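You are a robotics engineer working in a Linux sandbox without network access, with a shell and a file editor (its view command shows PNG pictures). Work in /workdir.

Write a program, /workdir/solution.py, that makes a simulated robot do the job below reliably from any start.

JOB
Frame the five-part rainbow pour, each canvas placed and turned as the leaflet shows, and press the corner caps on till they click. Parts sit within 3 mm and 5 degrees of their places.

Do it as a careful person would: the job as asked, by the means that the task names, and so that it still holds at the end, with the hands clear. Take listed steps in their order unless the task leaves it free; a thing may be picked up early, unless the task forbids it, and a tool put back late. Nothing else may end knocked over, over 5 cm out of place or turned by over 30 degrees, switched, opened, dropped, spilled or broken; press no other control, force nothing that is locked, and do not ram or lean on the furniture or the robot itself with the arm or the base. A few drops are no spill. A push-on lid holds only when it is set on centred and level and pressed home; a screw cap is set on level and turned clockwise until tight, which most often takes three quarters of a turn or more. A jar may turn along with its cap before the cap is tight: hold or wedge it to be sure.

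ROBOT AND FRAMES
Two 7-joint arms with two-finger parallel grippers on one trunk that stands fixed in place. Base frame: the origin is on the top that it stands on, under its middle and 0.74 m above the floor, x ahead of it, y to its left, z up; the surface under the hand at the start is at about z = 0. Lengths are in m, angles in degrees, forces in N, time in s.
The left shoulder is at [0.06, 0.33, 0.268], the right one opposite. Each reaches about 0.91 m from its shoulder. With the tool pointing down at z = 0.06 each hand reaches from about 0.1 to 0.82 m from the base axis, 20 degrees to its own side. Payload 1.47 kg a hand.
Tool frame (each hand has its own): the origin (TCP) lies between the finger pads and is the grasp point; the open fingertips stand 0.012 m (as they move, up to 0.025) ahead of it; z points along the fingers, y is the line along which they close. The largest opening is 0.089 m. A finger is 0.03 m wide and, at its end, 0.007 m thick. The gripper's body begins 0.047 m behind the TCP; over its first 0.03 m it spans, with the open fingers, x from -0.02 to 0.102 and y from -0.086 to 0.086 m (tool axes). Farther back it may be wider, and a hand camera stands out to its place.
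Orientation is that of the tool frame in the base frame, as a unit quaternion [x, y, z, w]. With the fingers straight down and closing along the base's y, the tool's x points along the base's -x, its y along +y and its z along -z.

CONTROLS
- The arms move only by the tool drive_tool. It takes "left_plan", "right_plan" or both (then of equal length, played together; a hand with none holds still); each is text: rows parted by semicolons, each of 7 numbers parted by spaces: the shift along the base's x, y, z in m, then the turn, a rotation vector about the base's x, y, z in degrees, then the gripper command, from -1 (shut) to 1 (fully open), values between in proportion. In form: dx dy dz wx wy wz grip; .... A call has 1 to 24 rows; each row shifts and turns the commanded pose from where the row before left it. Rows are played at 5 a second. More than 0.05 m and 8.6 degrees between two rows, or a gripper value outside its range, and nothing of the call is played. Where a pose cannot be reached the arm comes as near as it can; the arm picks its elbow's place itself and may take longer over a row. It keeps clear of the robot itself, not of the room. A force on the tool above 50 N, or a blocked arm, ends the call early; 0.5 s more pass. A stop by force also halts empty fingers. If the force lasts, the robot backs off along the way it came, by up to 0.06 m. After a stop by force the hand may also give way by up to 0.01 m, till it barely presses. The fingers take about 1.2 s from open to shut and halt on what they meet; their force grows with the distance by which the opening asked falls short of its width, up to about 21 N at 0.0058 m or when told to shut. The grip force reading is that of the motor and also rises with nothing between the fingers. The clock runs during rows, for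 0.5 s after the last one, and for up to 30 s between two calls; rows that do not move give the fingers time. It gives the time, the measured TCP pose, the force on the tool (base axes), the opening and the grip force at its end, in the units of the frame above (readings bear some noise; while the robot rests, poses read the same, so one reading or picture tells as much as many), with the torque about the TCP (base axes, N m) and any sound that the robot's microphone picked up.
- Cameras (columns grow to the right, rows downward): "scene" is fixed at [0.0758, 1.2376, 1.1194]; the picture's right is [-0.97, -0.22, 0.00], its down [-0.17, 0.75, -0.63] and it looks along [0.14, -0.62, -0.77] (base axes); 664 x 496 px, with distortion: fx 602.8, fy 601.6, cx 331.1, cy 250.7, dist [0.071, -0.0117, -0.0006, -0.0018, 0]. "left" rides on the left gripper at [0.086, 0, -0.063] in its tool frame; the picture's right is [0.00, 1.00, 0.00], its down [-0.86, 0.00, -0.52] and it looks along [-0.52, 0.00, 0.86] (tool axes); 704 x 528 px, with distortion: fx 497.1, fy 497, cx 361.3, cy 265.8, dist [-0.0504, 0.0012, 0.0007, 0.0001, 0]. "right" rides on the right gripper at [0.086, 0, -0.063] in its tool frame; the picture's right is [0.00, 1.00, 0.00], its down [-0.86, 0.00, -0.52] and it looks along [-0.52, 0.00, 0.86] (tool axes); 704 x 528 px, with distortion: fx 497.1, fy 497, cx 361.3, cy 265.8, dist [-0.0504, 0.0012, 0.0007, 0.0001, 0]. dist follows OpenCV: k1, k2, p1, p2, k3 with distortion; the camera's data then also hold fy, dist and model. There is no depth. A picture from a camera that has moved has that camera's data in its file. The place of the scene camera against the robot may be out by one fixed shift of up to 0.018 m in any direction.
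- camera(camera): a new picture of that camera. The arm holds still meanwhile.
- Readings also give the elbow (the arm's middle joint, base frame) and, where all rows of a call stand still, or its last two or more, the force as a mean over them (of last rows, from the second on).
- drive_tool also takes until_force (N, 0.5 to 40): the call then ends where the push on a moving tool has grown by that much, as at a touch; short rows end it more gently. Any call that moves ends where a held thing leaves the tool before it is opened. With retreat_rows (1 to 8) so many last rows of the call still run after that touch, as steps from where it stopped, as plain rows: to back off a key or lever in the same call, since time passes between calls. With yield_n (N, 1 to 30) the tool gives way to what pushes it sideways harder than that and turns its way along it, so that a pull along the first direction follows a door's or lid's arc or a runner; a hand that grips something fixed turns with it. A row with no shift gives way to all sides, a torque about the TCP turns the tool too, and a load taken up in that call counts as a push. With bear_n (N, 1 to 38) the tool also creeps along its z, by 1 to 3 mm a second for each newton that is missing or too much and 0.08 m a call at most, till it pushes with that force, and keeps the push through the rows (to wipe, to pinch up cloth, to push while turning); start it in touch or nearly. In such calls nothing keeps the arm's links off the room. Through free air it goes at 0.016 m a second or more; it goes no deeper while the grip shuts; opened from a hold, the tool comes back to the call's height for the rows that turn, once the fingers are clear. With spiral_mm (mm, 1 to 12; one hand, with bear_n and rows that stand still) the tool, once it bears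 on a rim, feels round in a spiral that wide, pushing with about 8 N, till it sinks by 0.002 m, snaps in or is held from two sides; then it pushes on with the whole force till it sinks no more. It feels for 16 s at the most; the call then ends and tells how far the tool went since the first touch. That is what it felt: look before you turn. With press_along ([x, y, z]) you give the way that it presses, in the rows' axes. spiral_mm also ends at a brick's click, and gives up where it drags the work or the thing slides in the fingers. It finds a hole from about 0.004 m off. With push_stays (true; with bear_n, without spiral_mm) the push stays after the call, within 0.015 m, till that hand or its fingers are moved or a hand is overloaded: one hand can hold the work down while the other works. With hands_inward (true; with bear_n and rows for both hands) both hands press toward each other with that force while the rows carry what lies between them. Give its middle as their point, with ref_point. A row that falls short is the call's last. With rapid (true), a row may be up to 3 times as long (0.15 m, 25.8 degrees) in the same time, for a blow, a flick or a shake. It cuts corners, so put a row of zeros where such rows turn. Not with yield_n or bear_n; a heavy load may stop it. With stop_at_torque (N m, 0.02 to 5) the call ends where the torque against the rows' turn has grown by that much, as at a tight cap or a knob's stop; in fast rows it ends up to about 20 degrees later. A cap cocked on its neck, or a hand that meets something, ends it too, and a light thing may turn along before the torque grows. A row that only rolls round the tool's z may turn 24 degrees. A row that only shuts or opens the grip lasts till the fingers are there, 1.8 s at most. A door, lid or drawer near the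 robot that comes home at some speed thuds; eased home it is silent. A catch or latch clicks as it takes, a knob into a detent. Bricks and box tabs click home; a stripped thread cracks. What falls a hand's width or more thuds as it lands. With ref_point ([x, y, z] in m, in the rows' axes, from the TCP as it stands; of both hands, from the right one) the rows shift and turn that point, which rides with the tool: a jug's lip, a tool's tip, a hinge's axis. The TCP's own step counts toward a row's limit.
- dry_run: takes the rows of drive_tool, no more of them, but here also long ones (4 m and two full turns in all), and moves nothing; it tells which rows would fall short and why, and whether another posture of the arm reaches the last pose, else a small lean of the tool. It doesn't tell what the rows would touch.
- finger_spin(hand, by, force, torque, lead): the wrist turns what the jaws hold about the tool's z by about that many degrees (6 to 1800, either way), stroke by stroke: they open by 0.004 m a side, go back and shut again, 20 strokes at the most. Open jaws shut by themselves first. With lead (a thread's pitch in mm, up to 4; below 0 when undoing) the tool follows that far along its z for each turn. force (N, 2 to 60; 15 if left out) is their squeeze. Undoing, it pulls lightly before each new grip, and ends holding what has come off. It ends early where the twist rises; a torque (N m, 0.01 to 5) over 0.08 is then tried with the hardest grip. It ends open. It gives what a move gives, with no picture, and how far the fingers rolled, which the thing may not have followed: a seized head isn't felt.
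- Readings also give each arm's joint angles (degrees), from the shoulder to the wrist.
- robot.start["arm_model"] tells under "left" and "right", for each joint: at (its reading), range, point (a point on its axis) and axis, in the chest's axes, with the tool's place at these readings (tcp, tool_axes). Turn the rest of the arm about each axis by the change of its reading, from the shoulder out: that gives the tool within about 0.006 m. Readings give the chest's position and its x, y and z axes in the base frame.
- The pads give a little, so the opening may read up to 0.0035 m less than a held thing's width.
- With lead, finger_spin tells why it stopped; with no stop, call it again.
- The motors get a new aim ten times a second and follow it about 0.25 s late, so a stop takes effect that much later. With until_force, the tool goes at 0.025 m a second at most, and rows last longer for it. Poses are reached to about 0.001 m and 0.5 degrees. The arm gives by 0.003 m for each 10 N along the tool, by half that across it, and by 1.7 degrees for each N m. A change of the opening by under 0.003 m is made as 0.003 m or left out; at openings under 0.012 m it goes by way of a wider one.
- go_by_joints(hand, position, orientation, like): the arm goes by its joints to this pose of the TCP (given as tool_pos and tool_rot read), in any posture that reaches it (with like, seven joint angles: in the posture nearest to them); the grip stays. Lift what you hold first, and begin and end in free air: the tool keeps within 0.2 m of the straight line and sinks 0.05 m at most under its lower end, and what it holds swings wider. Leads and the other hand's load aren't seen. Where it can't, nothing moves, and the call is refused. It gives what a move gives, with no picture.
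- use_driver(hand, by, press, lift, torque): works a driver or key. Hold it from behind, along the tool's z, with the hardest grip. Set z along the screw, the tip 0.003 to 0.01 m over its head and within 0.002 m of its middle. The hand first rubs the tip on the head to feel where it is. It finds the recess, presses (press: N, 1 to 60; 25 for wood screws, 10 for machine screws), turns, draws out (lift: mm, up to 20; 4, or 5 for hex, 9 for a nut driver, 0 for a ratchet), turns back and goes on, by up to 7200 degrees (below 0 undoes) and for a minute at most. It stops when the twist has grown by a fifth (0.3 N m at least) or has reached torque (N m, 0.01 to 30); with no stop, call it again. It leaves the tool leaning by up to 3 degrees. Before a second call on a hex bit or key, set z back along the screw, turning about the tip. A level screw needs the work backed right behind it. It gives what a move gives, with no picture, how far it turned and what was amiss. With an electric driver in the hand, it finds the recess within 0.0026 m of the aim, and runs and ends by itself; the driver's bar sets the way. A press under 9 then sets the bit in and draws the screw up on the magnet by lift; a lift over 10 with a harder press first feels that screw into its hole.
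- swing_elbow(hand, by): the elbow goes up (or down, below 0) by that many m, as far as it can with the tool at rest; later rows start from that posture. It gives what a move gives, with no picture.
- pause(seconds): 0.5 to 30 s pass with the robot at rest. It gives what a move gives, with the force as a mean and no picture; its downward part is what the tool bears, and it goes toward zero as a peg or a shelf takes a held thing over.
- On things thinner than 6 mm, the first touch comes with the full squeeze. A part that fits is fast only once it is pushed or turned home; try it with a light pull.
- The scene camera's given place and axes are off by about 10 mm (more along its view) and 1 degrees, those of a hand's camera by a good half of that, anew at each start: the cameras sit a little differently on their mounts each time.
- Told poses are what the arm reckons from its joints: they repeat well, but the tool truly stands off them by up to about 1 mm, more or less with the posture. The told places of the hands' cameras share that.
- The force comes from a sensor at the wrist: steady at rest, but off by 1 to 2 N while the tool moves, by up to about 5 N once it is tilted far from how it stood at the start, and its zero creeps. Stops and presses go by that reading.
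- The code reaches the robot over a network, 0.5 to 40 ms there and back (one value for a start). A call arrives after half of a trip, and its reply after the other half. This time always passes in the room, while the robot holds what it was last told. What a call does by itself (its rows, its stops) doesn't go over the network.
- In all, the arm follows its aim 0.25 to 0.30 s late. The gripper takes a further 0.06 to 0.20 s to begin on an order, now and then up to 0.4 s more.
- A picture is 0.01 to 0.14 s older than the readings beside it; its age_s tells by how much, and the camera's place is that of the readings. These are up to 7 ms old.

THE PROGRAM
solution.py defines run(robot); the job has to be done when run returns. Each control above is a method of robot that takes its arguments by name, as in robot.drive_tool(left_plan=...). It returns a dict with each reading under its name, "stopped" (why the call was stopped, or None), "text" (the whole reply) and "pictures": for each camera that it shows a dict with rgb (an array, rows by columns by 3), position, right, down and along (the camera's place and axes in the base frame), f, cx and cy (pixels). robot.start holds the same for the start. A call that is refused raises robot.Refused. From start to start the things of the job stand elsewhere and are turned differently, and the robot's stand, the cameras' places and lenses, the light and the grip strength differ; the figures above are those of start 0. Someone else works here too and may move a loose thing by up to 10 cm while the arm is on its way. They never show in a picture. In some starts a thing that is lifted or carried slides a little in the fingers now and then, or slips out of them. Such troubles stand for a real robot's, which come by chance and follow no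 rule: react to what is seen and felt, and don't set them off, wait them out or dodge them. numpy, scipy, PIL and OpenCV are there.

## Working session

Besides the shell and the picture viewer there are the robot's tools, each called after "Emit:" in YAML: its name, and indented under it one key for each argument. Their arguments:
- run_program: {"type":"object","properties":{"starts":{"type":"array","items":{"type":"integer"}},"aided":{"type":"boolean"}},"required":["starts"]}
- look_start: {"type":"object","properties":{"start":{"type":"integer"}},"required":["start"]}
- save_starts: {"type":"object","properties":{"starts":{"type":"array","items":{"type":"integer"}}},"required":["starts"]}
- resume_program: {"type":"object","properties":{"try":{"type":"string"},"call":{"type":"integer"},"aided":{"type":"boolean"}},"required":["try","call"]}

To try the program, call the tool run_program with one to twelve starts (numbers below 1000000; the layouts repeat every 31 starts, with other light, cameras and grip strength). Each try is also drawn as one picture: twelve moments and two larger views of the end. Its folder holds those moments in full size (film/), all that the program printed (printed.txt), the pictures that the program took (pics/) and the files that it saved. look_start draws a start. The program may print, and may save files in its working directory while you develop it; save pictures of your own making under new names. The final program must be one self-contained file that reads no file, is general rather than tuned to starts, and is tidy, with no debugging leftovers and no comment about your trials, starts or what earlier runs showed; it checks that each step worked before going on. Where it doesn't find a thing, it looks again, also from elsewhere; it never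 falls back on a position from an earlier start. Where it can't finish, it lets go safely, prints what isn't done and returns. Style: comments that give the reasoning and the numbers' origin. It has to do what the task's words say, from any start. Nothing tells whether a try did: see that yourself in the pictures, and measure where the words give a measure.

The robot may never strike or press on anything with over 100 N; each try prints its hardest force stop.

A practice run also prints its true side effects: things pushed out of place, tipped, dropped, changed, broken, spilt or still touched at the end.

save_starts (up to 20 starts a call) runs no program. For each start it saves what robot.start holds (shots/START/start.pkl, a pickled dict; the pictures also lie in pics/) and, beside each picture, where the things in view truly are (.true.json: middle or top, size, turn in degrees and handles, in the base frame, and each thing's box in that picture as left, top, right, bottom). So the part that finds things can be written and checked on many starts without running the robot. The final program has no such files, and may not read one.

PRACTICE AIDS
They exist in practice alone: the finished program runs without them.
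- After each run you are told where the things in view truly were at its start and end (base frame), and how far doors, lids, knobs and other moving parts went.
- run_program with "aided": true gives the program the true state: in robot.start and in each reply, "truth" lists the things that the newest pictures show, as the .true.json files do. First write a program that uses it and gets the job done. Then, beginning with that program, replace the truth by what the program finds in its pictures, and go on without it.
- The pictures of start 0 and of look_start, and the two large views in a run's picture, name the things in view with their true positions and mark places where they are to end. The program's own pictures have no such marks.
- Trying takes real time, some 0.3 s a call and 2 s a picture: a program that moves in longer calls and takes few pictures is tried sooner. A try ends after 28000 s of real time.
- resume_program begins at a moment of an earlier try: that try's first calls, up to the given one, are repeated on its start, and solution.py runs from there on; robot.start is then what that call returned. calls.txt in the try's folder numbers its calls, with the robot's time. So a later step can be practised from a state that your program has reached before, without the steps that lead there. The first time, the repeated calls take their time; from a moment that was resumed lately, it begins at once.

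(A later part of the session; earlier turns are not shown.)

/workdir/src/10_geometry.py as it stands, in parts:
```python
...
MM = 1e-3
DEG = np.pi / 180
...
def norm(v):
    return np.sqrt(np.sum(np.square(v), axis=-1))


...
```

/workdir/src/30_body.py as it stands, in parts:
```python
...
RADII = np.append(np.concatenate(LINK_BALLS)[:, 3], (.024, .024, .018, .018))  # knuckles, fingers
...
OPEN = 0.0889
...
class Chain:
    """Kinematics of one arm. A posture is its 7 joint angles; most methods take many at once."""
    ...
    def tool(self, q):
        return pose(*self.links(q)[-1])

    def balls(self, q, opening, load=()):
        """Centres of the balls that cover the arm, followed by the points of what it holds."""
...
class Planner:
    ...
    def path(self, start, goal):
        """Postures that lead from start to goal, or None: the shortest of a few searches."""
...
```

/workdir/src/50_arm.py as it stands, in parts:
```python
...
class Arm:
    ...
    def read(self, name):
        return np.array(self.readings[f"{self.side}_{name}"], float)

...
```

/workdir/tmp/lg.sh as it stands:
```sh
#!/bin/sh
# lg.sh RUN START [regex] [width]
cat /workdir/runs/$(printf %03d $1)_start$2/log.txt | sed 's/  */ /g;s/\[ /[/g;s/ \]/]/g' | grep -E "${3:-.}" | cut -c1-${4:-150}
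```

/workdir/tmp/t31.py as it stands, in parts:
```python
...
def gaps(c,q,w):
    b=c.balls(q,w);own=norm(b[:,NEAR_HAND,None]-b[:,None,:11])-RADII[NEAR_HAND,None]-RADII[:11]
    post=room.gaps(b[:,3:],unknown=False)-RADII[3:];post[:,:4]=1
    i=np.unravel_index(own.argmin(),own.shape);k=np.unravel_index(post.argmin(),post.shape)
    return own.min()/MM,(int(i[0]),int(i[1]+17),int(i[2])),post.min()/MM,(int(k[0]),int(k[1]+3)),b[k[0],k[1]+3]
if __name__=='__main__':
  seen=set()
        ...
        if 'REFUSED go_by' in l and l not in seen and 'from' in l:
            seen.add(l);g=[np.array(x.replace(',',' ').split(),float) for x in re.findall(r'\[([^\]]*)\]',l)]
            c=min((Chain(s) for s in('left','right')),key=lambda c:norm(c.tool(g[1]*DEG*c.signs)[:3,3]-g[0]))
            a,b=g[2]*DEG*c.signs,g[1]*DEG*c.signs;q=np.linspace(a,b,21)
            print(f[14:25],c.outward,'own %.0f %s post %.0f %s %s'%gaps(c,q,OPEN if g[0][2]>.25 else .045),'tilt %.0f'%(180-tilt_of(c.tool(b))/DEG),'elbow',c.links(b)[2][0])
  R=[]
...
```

View /workdir/tmp/a.png

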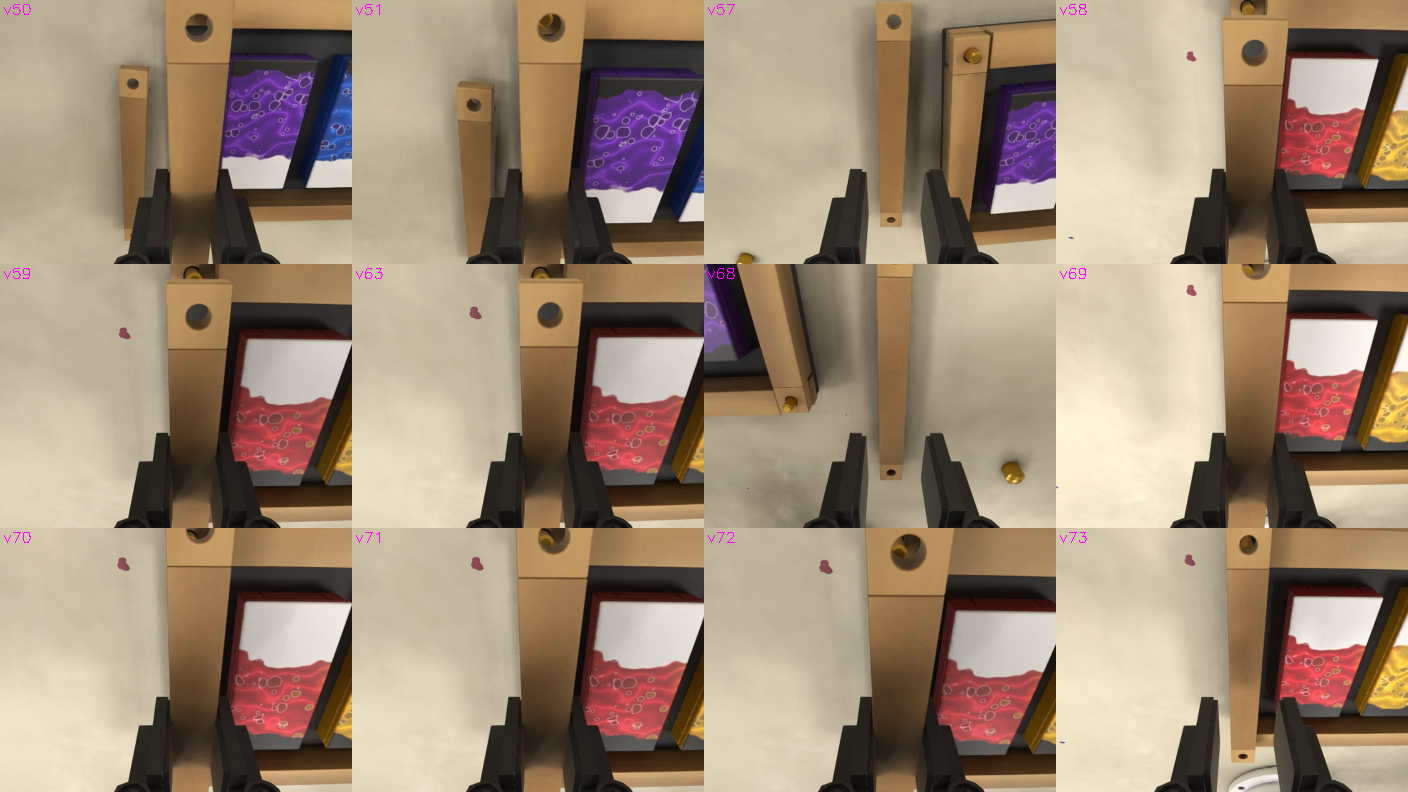

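```bash
cd /workdir && tmp/lg.sh 28 11 . 120 | sed -n '/v42 == long/,/v55 ==/p;/v78 == cap/,/v81 ==/p' | grep -v -E "alone|board"; tmp/lg.sh 28 20 . 120 | sed -n '/v40 == green/,/v44 ==/p;/v49 == long/,/v54 ==/p;/v59 == long/,/v64 ==/p' | grep -v -E "alone|board"; cat > tmp/pk2.py <<'E'
import sys,pickle,cv2,numpy as np
cols,sc=int(sys.argv[1]),float(sys.argv[2]);ims=[]
for a in sys.argv[3:]:
    d,s,ns=a.split(':')
    for n in ns.split(','):
        r,l=pickle.load(open(f'/workdir/runs/{int(d):03d}_start{s}/v{n}.pkl','rb'));im=list(r['pictures'].values())[0]['rgb'][...,::-1]
        im=cv2.resize(im,None,fx=sc,fy=sc,interpolation=cv2.INTER_AREA);cv2.putText(im,f'{s}:{n}',(2,14),0,.5,(255,0,255),1);ims.append(im)
while len(ims)%cols: ims.append(ims[0]*0)
cv2.imwrite('/workdir/tmp/a.png',np.vstack([np.hstack(ims[i:i+cols]) for i in range(0,len(ims),cols)]))
E
python3 tmp/pk2.py 4 0.5 28:11:79,80 28:20:43,44,52,53,62 28:24:2,3,4,5,6
```

```text
 v42 == long rail right 3.51 0.90
 REFUSED go_by_joints [0.16 0.21 0.11] [83. 17. -5. 121. 9. 31. 157.] from [57.5, 32.9, 2.3, 96.9, 7.7, 40.1, 143.3] it 
 REFUSED go_by_joints [0.16 0.21 0.11] [83. 17. -5. 121. 9. 31. 157.] from [70.4, 24.7, -1.2, 108.8, 8.4, 35.8, 150.2] i
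 REFUSED go_by_joints [0.16 0.21 0.11] [83. 17. -5. 121. 9. 31. 157.] from [74.4, 20.6, -0.5, 114.8, 7.1, 33.6, 154.4] i
Setback: right arm: it fell short of its aim
 v44 advance call 164 t 232.50
 v45 hold 1.00 [0.26 -0.34 0.63 0.01 -0.1 0.08]
 v45 relay? 3.89 0.03 3.87
 v45 == long rail right 3.89 1.70
 v48 hold 0.99 [0.15 -0.34 0.35 0.01 0.04 0.1]
 v49 hold 0.99 [0.01 -0.01 0.02 0.01 -0.04 0.09]
 v49 above [-0. 0.23 0.13]
 v49 peck [0. 0.] [0.22 0.1 0.25] [0.56 -0.55 1.9] -0.20
 v49 peck [0. 0.] [0.32 0.01 0.02] [-0.13 -0.39 -0.1] 0.03
 v49 deep [0. 0.] [0.51 0.14 -1.49] [-1.05 -0.52 2.4] -0.28
 v49 peck [0. 0.] [0.26 -0.03 -0.14] [-0.45 0.64 0.4] 0.03
 v49 deep [0. 0.] [0.25 -0.13 -1.31] [-0.29 0.12 1.7] -0.14
 v49 down [-0.95 -0.13 14.96]
Setback: the long rail does not go down into its place
 v49 advance call 195 t 276.60
 v50 hold 0.35 [-0. -0.68 -0.02 -0. 0.06 -0.]
 v50 slid 1.00 [2.04 0.07 -1.11 0.02 5.46 0.15]
 v50 relay? 3.89 0.03 3.87
 v50 == long rail right 3.89 1.70
 v53 hold 0.99 [0.18 -0.33 0.42 0.01 0.08 0.1]
 v54 hold 0.99 [0. -0.02 0.01 0.01 -0.02 0.06]
 v54 above [0.41 0.38 0.2]
 v54 peck [0. 0.] [0.22 0.44 0.9] [0. 0. 1.5] -0.05
 v54 peck [0. 0.] [0.49 -0.39 -0.4] [2.11 1.12 -0.6] -0.03
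 v54 deep [0. 0.] [0.3 -0.43 -2.23] [0.38 -0.23 -0.1] 0.02
 v54 down [0.21 -0.27 0.57]
 v55 seat 1.00 [0.39 0.3 0.4]
 v55 advance call 229 t 321.10
 v55 == short rail left 0.28 0
 v78 == cap left 4.79 2.50
 v80 hold 0.00 [0. 0. -0. 0. 0. 0.]
 v80 slid 0.00 [0. 0. -4. 0. 0. 0.]
Setback: the cap does not lie in the fingers as it should
 v80 advance call 380 t 531.50
 v81 hold 0.77 [0.09 0.07 -0.02 -0. -0.01 -0.]
 v81 slid 0.93 [1.57 0.1 -1.88 -0. 0.56 0.]
 v81 == cap left 2.92 2.50
 v40 == green canvas right 6.48 5.00
 v42 hold 0.98 [0.56 0.08 0.93 0.01 -0.04 -0.02]
 v43 hold 0.90 [-0.04 0.04 0. 0.02 -0.06 -0.03]
 v43 down [-0.25 -0.15 7.91]
 v44 seat 0.97 [-0.45 -0.08 0.52]
 v44 advance call 149 t 219.70
 v44 == long rail left 0.36 0
 v49 == long rail left 8.31 4.50
 v52 hold 0.43 [0.11 0.29 -0.08 0. 0.02 -0.]
 v52 slid 0.72 [0.41 0.45 -0.36 -0.02 7.37 0.08]
 v53 hold 0.35 [0.1 0.48 -0.1 -0.02 0.03 0.07]
 v53 slid 0.69 [0.12 -0.71 -4.12 0.01 6.98 -0.06]
 v53 above [10.62 3.06 11.45]
Setback: left arm: it fell short of its aim
 v53 advance call 195 t 284.40
 v54 hold 0.51 [-0.12 0.19 0.16 -0.01 -0.03 0.08]
 v54 slid 0.82 [1.08 0.49 10.2 -0.01 6.11 0.08]
 v54 relay? 7.80 0.00 7.52
 v54 == long rail left 7.80 4.50
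 v59 == long rail left 7.84 4.50
 v62 hold 0.47 [0.1 0.35 -0.07 0.01 0.02 -0.02]
 v62 slid 0.69 [1.02 0.57 -0.85 -0.03 6.6 0.09]
 v63 hold 0.35 [0.09 0.46 -0.09 -0.02 0.02 0.07]
 v63 slid 0.38 [-0.38 0.12 -3.71 -0.01 0.03 0.03]
Setback: the long rail does not lie in the fingers as it should
 v63 advance call 247 t 367.00
 v64 hold 0.52 [-0.03 -0.44 0.03 -0.01 0. 0.05]
 v64 slid 0.75 [-0.51 -0.31 8.6 -0.02 6.65 0.07]
 v64 relay? 7.71 0.03 7.49
 v64 == long rail left 7.71 4.50
```

View /workdir/tmp/a.png

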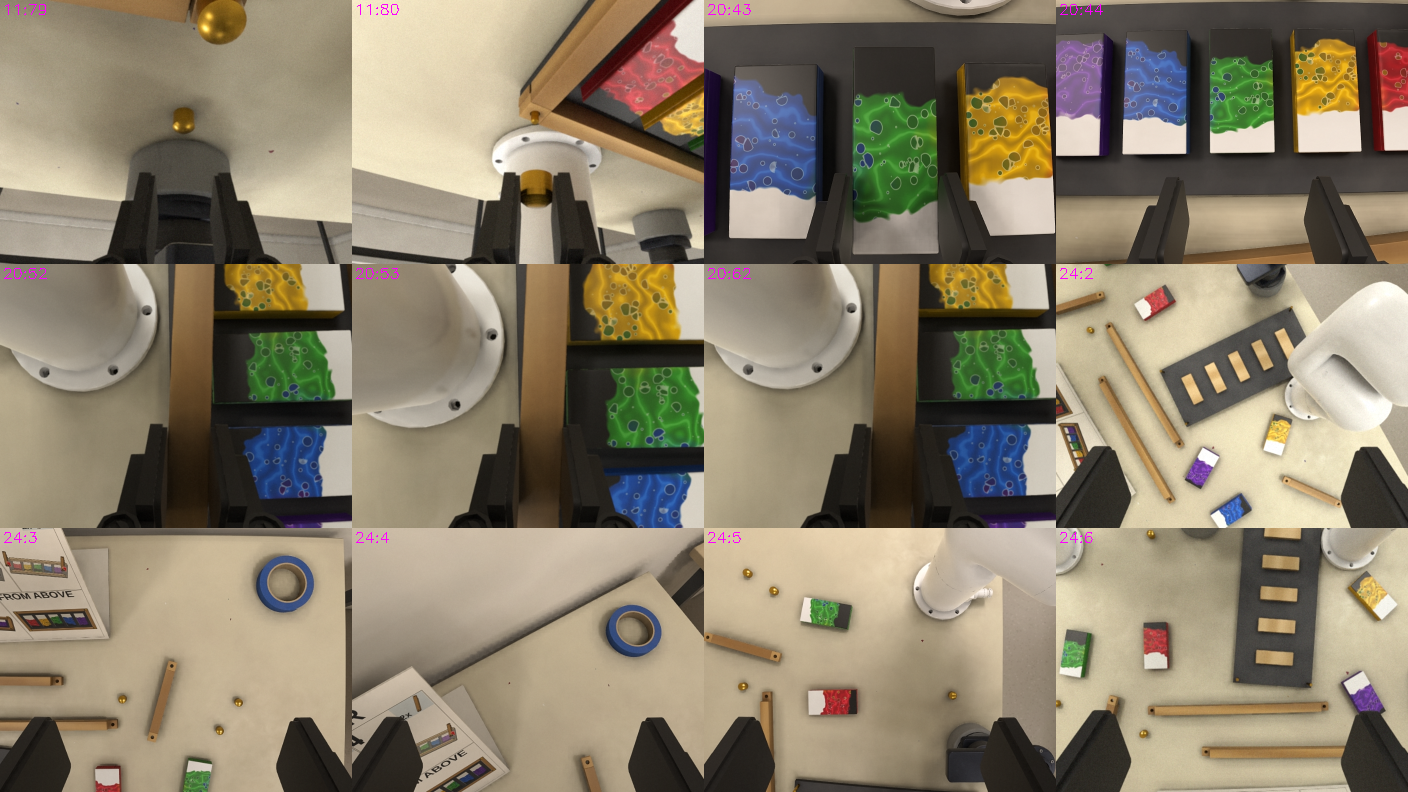

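```bash
cd /workdir
cat > tmp/t34.py <<'E'
import sys,glob,re;sys.path.insert(0,'/workdir/tmp')
exec(open('/workdir/tmp/t31.py').read().split("if __name__")[0])
for f in sorted(glob.glob('/workdir/runs/028*/log.txt')):
    seen=set()
    for l in open(f):
        if 'REFUSED go_by' in l:
            g=[np.array(x.replace(',',' ').split(),float) for x in re.findall(r'\[([^\]]*)\]',l)]
            c=min((Chain(s) for s in('left','right')),key=lambda c:norm(c.tool(g[1]*DEG*c.signs)[:3,3]-g[0]))
            a,b=g[2]*DEG*c.signs,g[1]*DEG*c.signs;q=np.linspace(a,b,21);o=Chain('left' if c.outward<0 else 'right');ob=o.balls(DEG*np.array([85*o.outward,-44,0,163,0,61,0]),OPEN)
            d=norm(c.balls(b,.02)[:,None]-ob)-RADII[:,None]-RADII
            print(f[23:25],c.outward,g[0],'%.0f'%(np.abs(a-b).max()/DEG),'own %.0f %s post %.0f %s %s'%gaps(c,q,OPEN if g[0][2]>.25 else .03),'other %.0f'%(d.min()/MM),tuple(map(int,np.unravel_index(d.argmin(),d.shape))))
for n in (44,47,49,52,53,54,57,58,59,63,68,73,78,85):
    r,l=pickle.load(open(f'/workdir/runs/028_start20/v{n}.pkl','rb'));print(n,[(t['centre'],t['tilt']) for t in r['truth'] if 'green' in t['name']],end=' ')
    if n in(52,53): c=Chain('left');print('own %.0f %s post %.0f %s %s'%gaps(c,(np.array(l['left_joint angles'])*DEG*c.signs)[None],.018),l['left_joint angles'])
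E
python3 tmp/t34.py; sed -n '/^18[3-9] /p' runs/028_start20/moves.txt;  python3 tmp/pk2.py 4 0.5 28:24:7,8,9,10,11,12,13,14
```

```text
11 1 [0.22 0.37 0.1 ] 64 own 74 (20, 23, 1) post 77 (20, 24) [0.22 0.37 0.23] other 417 (20, 8)
11 1 [0.45 0.29 0.23] 32 own 143 (20, 20, 1) post 196 (20, 7) [0.03 0.47 0.42] other 387 (20, 9)
11 -1 [0.16 0.21 0.11] 26 own 223 (0, 17, 9) post 51 (20, 17) [0.08 0.07 0.37] other 33 (22, 5)
11 -1 [0.16 0.21 0.11] 13 own 224 (0, 17, 9) post 51 (20, 17) [0.08 0.07 0.37] other 33 (22, 5)
11 -1 [0.16 0.21 0.11] 9 own 223 (0, 17, 9) post 51 (20, 17) [0.08 0.07 0.37] other 33 (22, 5)
20 1 [0.22 0.35 0.1 ] 79 own 68 (20, 23, 1) post 71 (20, 24) [0.22 0.34 0.23] other 394 (20, 7)
20 1 [0.39 0.48 0.19] 41 own 123 (20, 20, 1) post 176 (20, 20) [0.25 0.35 0.37] other 394 (3, 7)
20 1 [0.22 0.41 0.1 ] 66 own 85 (20, 26, 0) post 83 (20, 26) [0.22 0.39 0.19] other 420 (3, 7)
20 1 [0.44 0.37 0.22] 36 own 128 (20, 20, 1) post 185 (20, 20) [0.25 0.29 0.38] other 420 (3, 7)
8/ 1 [0.44 0.38 0.21] 68 own 41 (0, 28, 0) post 35 (0, 28) [0.17 0.34 0.17] other 376 (3, 7)
8/ 1 [0.44 0.38 0.21] 35 own 78 (16, 20, 1) post 127 (0, 28) [0.24 0.42 0.15] other 376 (3, 7)
8/ 1 [0.08 0.46 0.5 ] 51 own 210 (20, 32, 1) post 76 (17, 9) [-0.07  0.15  0.46] other 232 (9, 11)
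8/ 1 [-0.1   0.22  0.43] 52 own 98 (20, 32, 9) post 80 (0, 9) [-0.09  0.14  0.44] other 310 (28, 10)
8/ -1 [ 0.1  -0.3   0.49] 27 own 141 (20, 31, 6) post 128 (20, 9) [-0.12 -0.18  0.45] other 275 (9, 11)
8/ -1 [ 0.16 -0.34  0.44] 61 own 145 (20, 31, 2) post 153 (20, 7) [-0.14 -0.32  0.33] other 369 (3, 7)
8/ -1 [-0.13 -0.33  0.78] 54 own 171 (0, 29, 1) post 127 (0, 20) [-0.11 -0.17  0.5 ] other 440 (1, 7)
8/ 1 [0.02 0.45 0.43] 56 own 73 (20, 31, 6) post 154 (20, 7) [-0.08  0.48  0.33] other 393 (3, 7)
8/ 1 [0.02 0.45 0.43] 28 own 73 (20, 31, 6) post 154 (20, 7) [-0.08  0.48  0.33] other 393 (3, 7)
8/ -1 [-0.01 -0.31  0.44] 180 own 99 (20, 31, 6) post 153 (20, 7) [-0.14 -0.31  0.33] other 370 (3, 7)
8/ -1 [-0.01 -0.31  0.44] 91 own 99 (20, 31, 6) post 153 (20, 7) [-0.14 -0.31  0.33] other 370 (3, 7)
8/ -1 [ 0.28 -0.38  0.39] 32 own 60 (20, 31, 10) post 114 (0, 21) [ 0.02 -0.18  0.63] other 394 (21, 9)
44 [([0.215, 0.277, 0.019], 0)] 47 [([0.215, 0.277, 0.019], 0)] 49 [([0.214, 0.277, 0.023], 5)] 52 [([0.214, 0.277, 0.023], 5)] own 50 (0, 28, 0) post 49 (0, 28) [0.14 0.24 0.22] [54.7, -27.5, 19.8, 163.7, -4.5, 75.8, 159.7]
53 [([0.214, 0.277, 0.023], 5)] own 19 (0, 28, 0) post 17 (0, 28) [0.14 0.29 0.2 ] [55.5, -43.4, 15.7, 175.3, -3.4, 73.3, 153.9]
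54 [([0.214, 0.277, 0.023], 5)] 57 [([0.214, 0.277, 0.023], 5)] 58 [([0.214, 0.277, 0.023], 5)] 59 [([0.214, 0.277, 0.023], 5)] 63 [([0.214, 0.277, 0.023], 5)] 68 [([0.214, 0.277, 0.023], 5)] 73 [([0.214, 0.277, 0.023], 5)] 78 [([0.214, 0.277, 0.023], 5)] 85 [([0.214, 0.277, 0.023], 5)] 184 272.2 drive l [0.4164, 0.228, 0.0588] w 0.026 g 0.1 F [-1.0, -0.7, 0.0]  
185 274.6 drive l [0.4164, 0.2291, 0.0343] w 0.026 g 0.0 F [-1.0, -1.0, -0.1]  
186 275.9 drive l [0.4164, 0.2291, 0.0343] w 0.0181 g 22.0 F [-0.7, -0.7, 0.2]  
187 277.7 drive l [0.4134, 0.1817, 0.0995] w 0.0181 g 22.2 F [-0.8, -0.7, -0.4]  
188 279.2 go_by l [0.1409, 0.2147, 0.1109] w 0.0184 g 22.4 F [3.9, -4.1, 0.2]  
```

View /workdir/tmp/a.png

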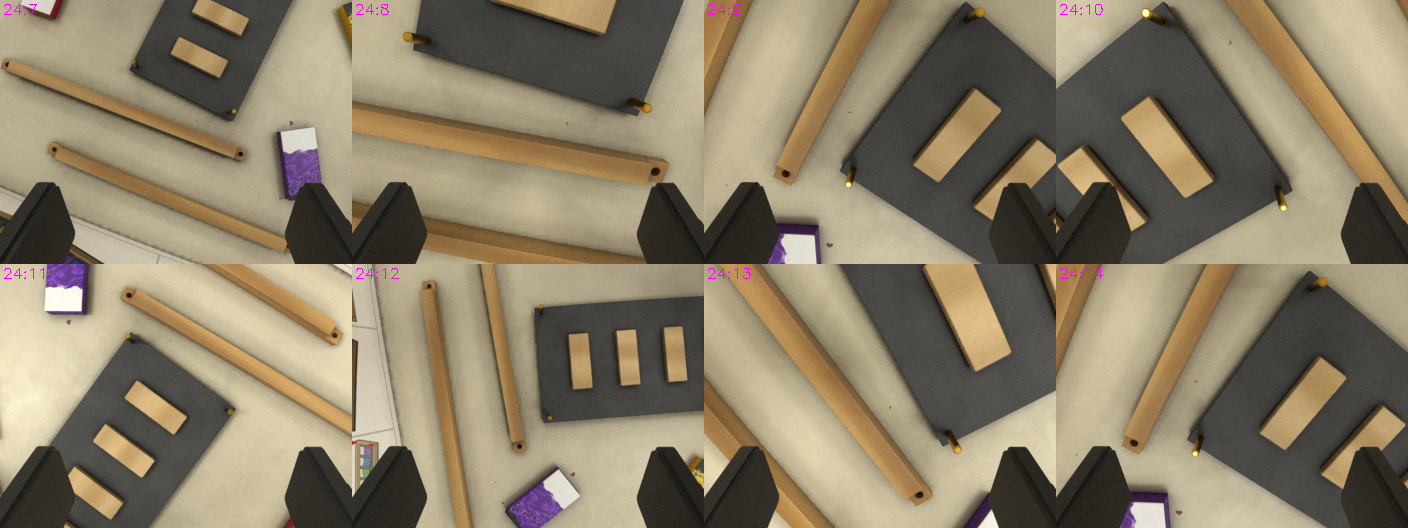

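```bash
cd /workdir && tmp/lg.sh 28 20 . 120 | sed -n '/v44 == long/,/v49 ==/p' | grep -v -E "alone"; sed -n '/^16[0-9] /p;/^17[0-6] /p' runs/028_start20/moves.txt | cut -c1-120; python3 - <<'E'
import pickle
for n in (47,48,49):
    r,l=pickle.load(open(f'/workdir/runs/028_start20/v{n}.pkl','rb'));print(n,l['call'],[(t['centre'],t['tilt']) for t in r['truth'] if 'green' in t['name']])
E
python3 tmp/pk2.py 2 0.9 28:20:48,49
```

```text
 v44 == long rail left 0.36 0
 v47 hold 0.89 [0. -0.31 0.2 -0. -0.03 0.13]
 v47 board 0.88 [-0.01 0.66 0.32 -0.28]
 v48 hold 0.97 [0. -0.16 0.09 -0. 0.04 0.16]
 v48 board 0.82 [0.32 0.27 -0.33 -0.14]
 v48 above [-0.1 0.3 -0.25]
 v48 peck [0. 0.] [-0.1 0.4 -0.25] [-0.1 0.1 -0.9] -0.05
 v48 deep [0. 0.] [-0.4 0.3 -2.35] [0.19 0.3 -0.4] 0.04
 v48 down [-0.01 0.7 0.35]
 v49 board 0.60 [-0.22 0.09 0.18 0.06]
 v49 seat 1.00 [0.76 -0.02 -0.11]
 v49 advance call 177 t 258.60
 v49 relay? 8.31 0.58 7.52
 v49 == long rail left 8.31 4.50
161 241.2 drive l [0.3594, 0.2467, 0.0555] w 0.0264 g 0.0 F [-0.7, -0.9, 0.6]  
162 242.9 drive l [0.3591, 0.2467, 0.0298] w 0.0264 g 0.0 F [-0.6, -0.6, 0.5]  
163 244.1 drive l [0.3586, 0.2469, 0.0302] w 0.0181 g 21.8 F [-0.8, -0.7, 0.1]  
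164 245.4 drive l [0.359, 0.2469, 0.0948] w 0.0181 g 21.7 F [-0.6, -0.8, -0.5]  
165 246.6 go_by l [0.2903, 0.276, 0.106] w 0.0181 g 21.6 F [-0.9, -0.6, -0.9]  
167 247.7 drive l [0.2895, 0.2761, 0.0839] w 0.0181 g 21.5 F [-0.7, -0.5, -0.7]  
169 249.4 drive l [0.2906, 0.276, 0.0734] w 0.0181 g 21.8 F [-1.0, -0.5, -0.5]  
170 250.6 drive l [0.2908, 0.2768, 0.0728] w 0.0181 g 21.6 F [-0.9, -0.7, -0.3]  
171 251.9 drive l [0.2909, 0.2768, 0.0671] w 0.0181 g 22.1 F [-0.8, -0.6, -1.2]  
172 253.1 drive l [0.2908, 0.2771, 0.065] w 0.0181 g 22.2 F [-0.6, -0.9, -0.7]  
173 254.6 drive l [0.2912, 0.2767, 0.0414] w 0.0181 g 22.2 F [-1.2, -0.5, 1.6]  
174 255.4 drive l [0.2915, 0.2767, 0.0414] w 0.0181 g 21.8 F [-2.1, -0.8, 0.7]  
175 257.1 drive l [0.2917, 0.2767, 0.0415] w 0.026 g 0.1 F [0.9, -1.0, 0.7]  
176 258.6 drive l [0.2909, 0.2773, 0.106] w 0.0264 g 0.1 F [-0.9, -0.6, 0.2]  
47 166 [([0.215, 0.277, 0.019], 0)]
48 168 [([0.215, 0.277, 0.019], 0)]
49 177 [([0.214, 0.277, 0.023], 5)]
```

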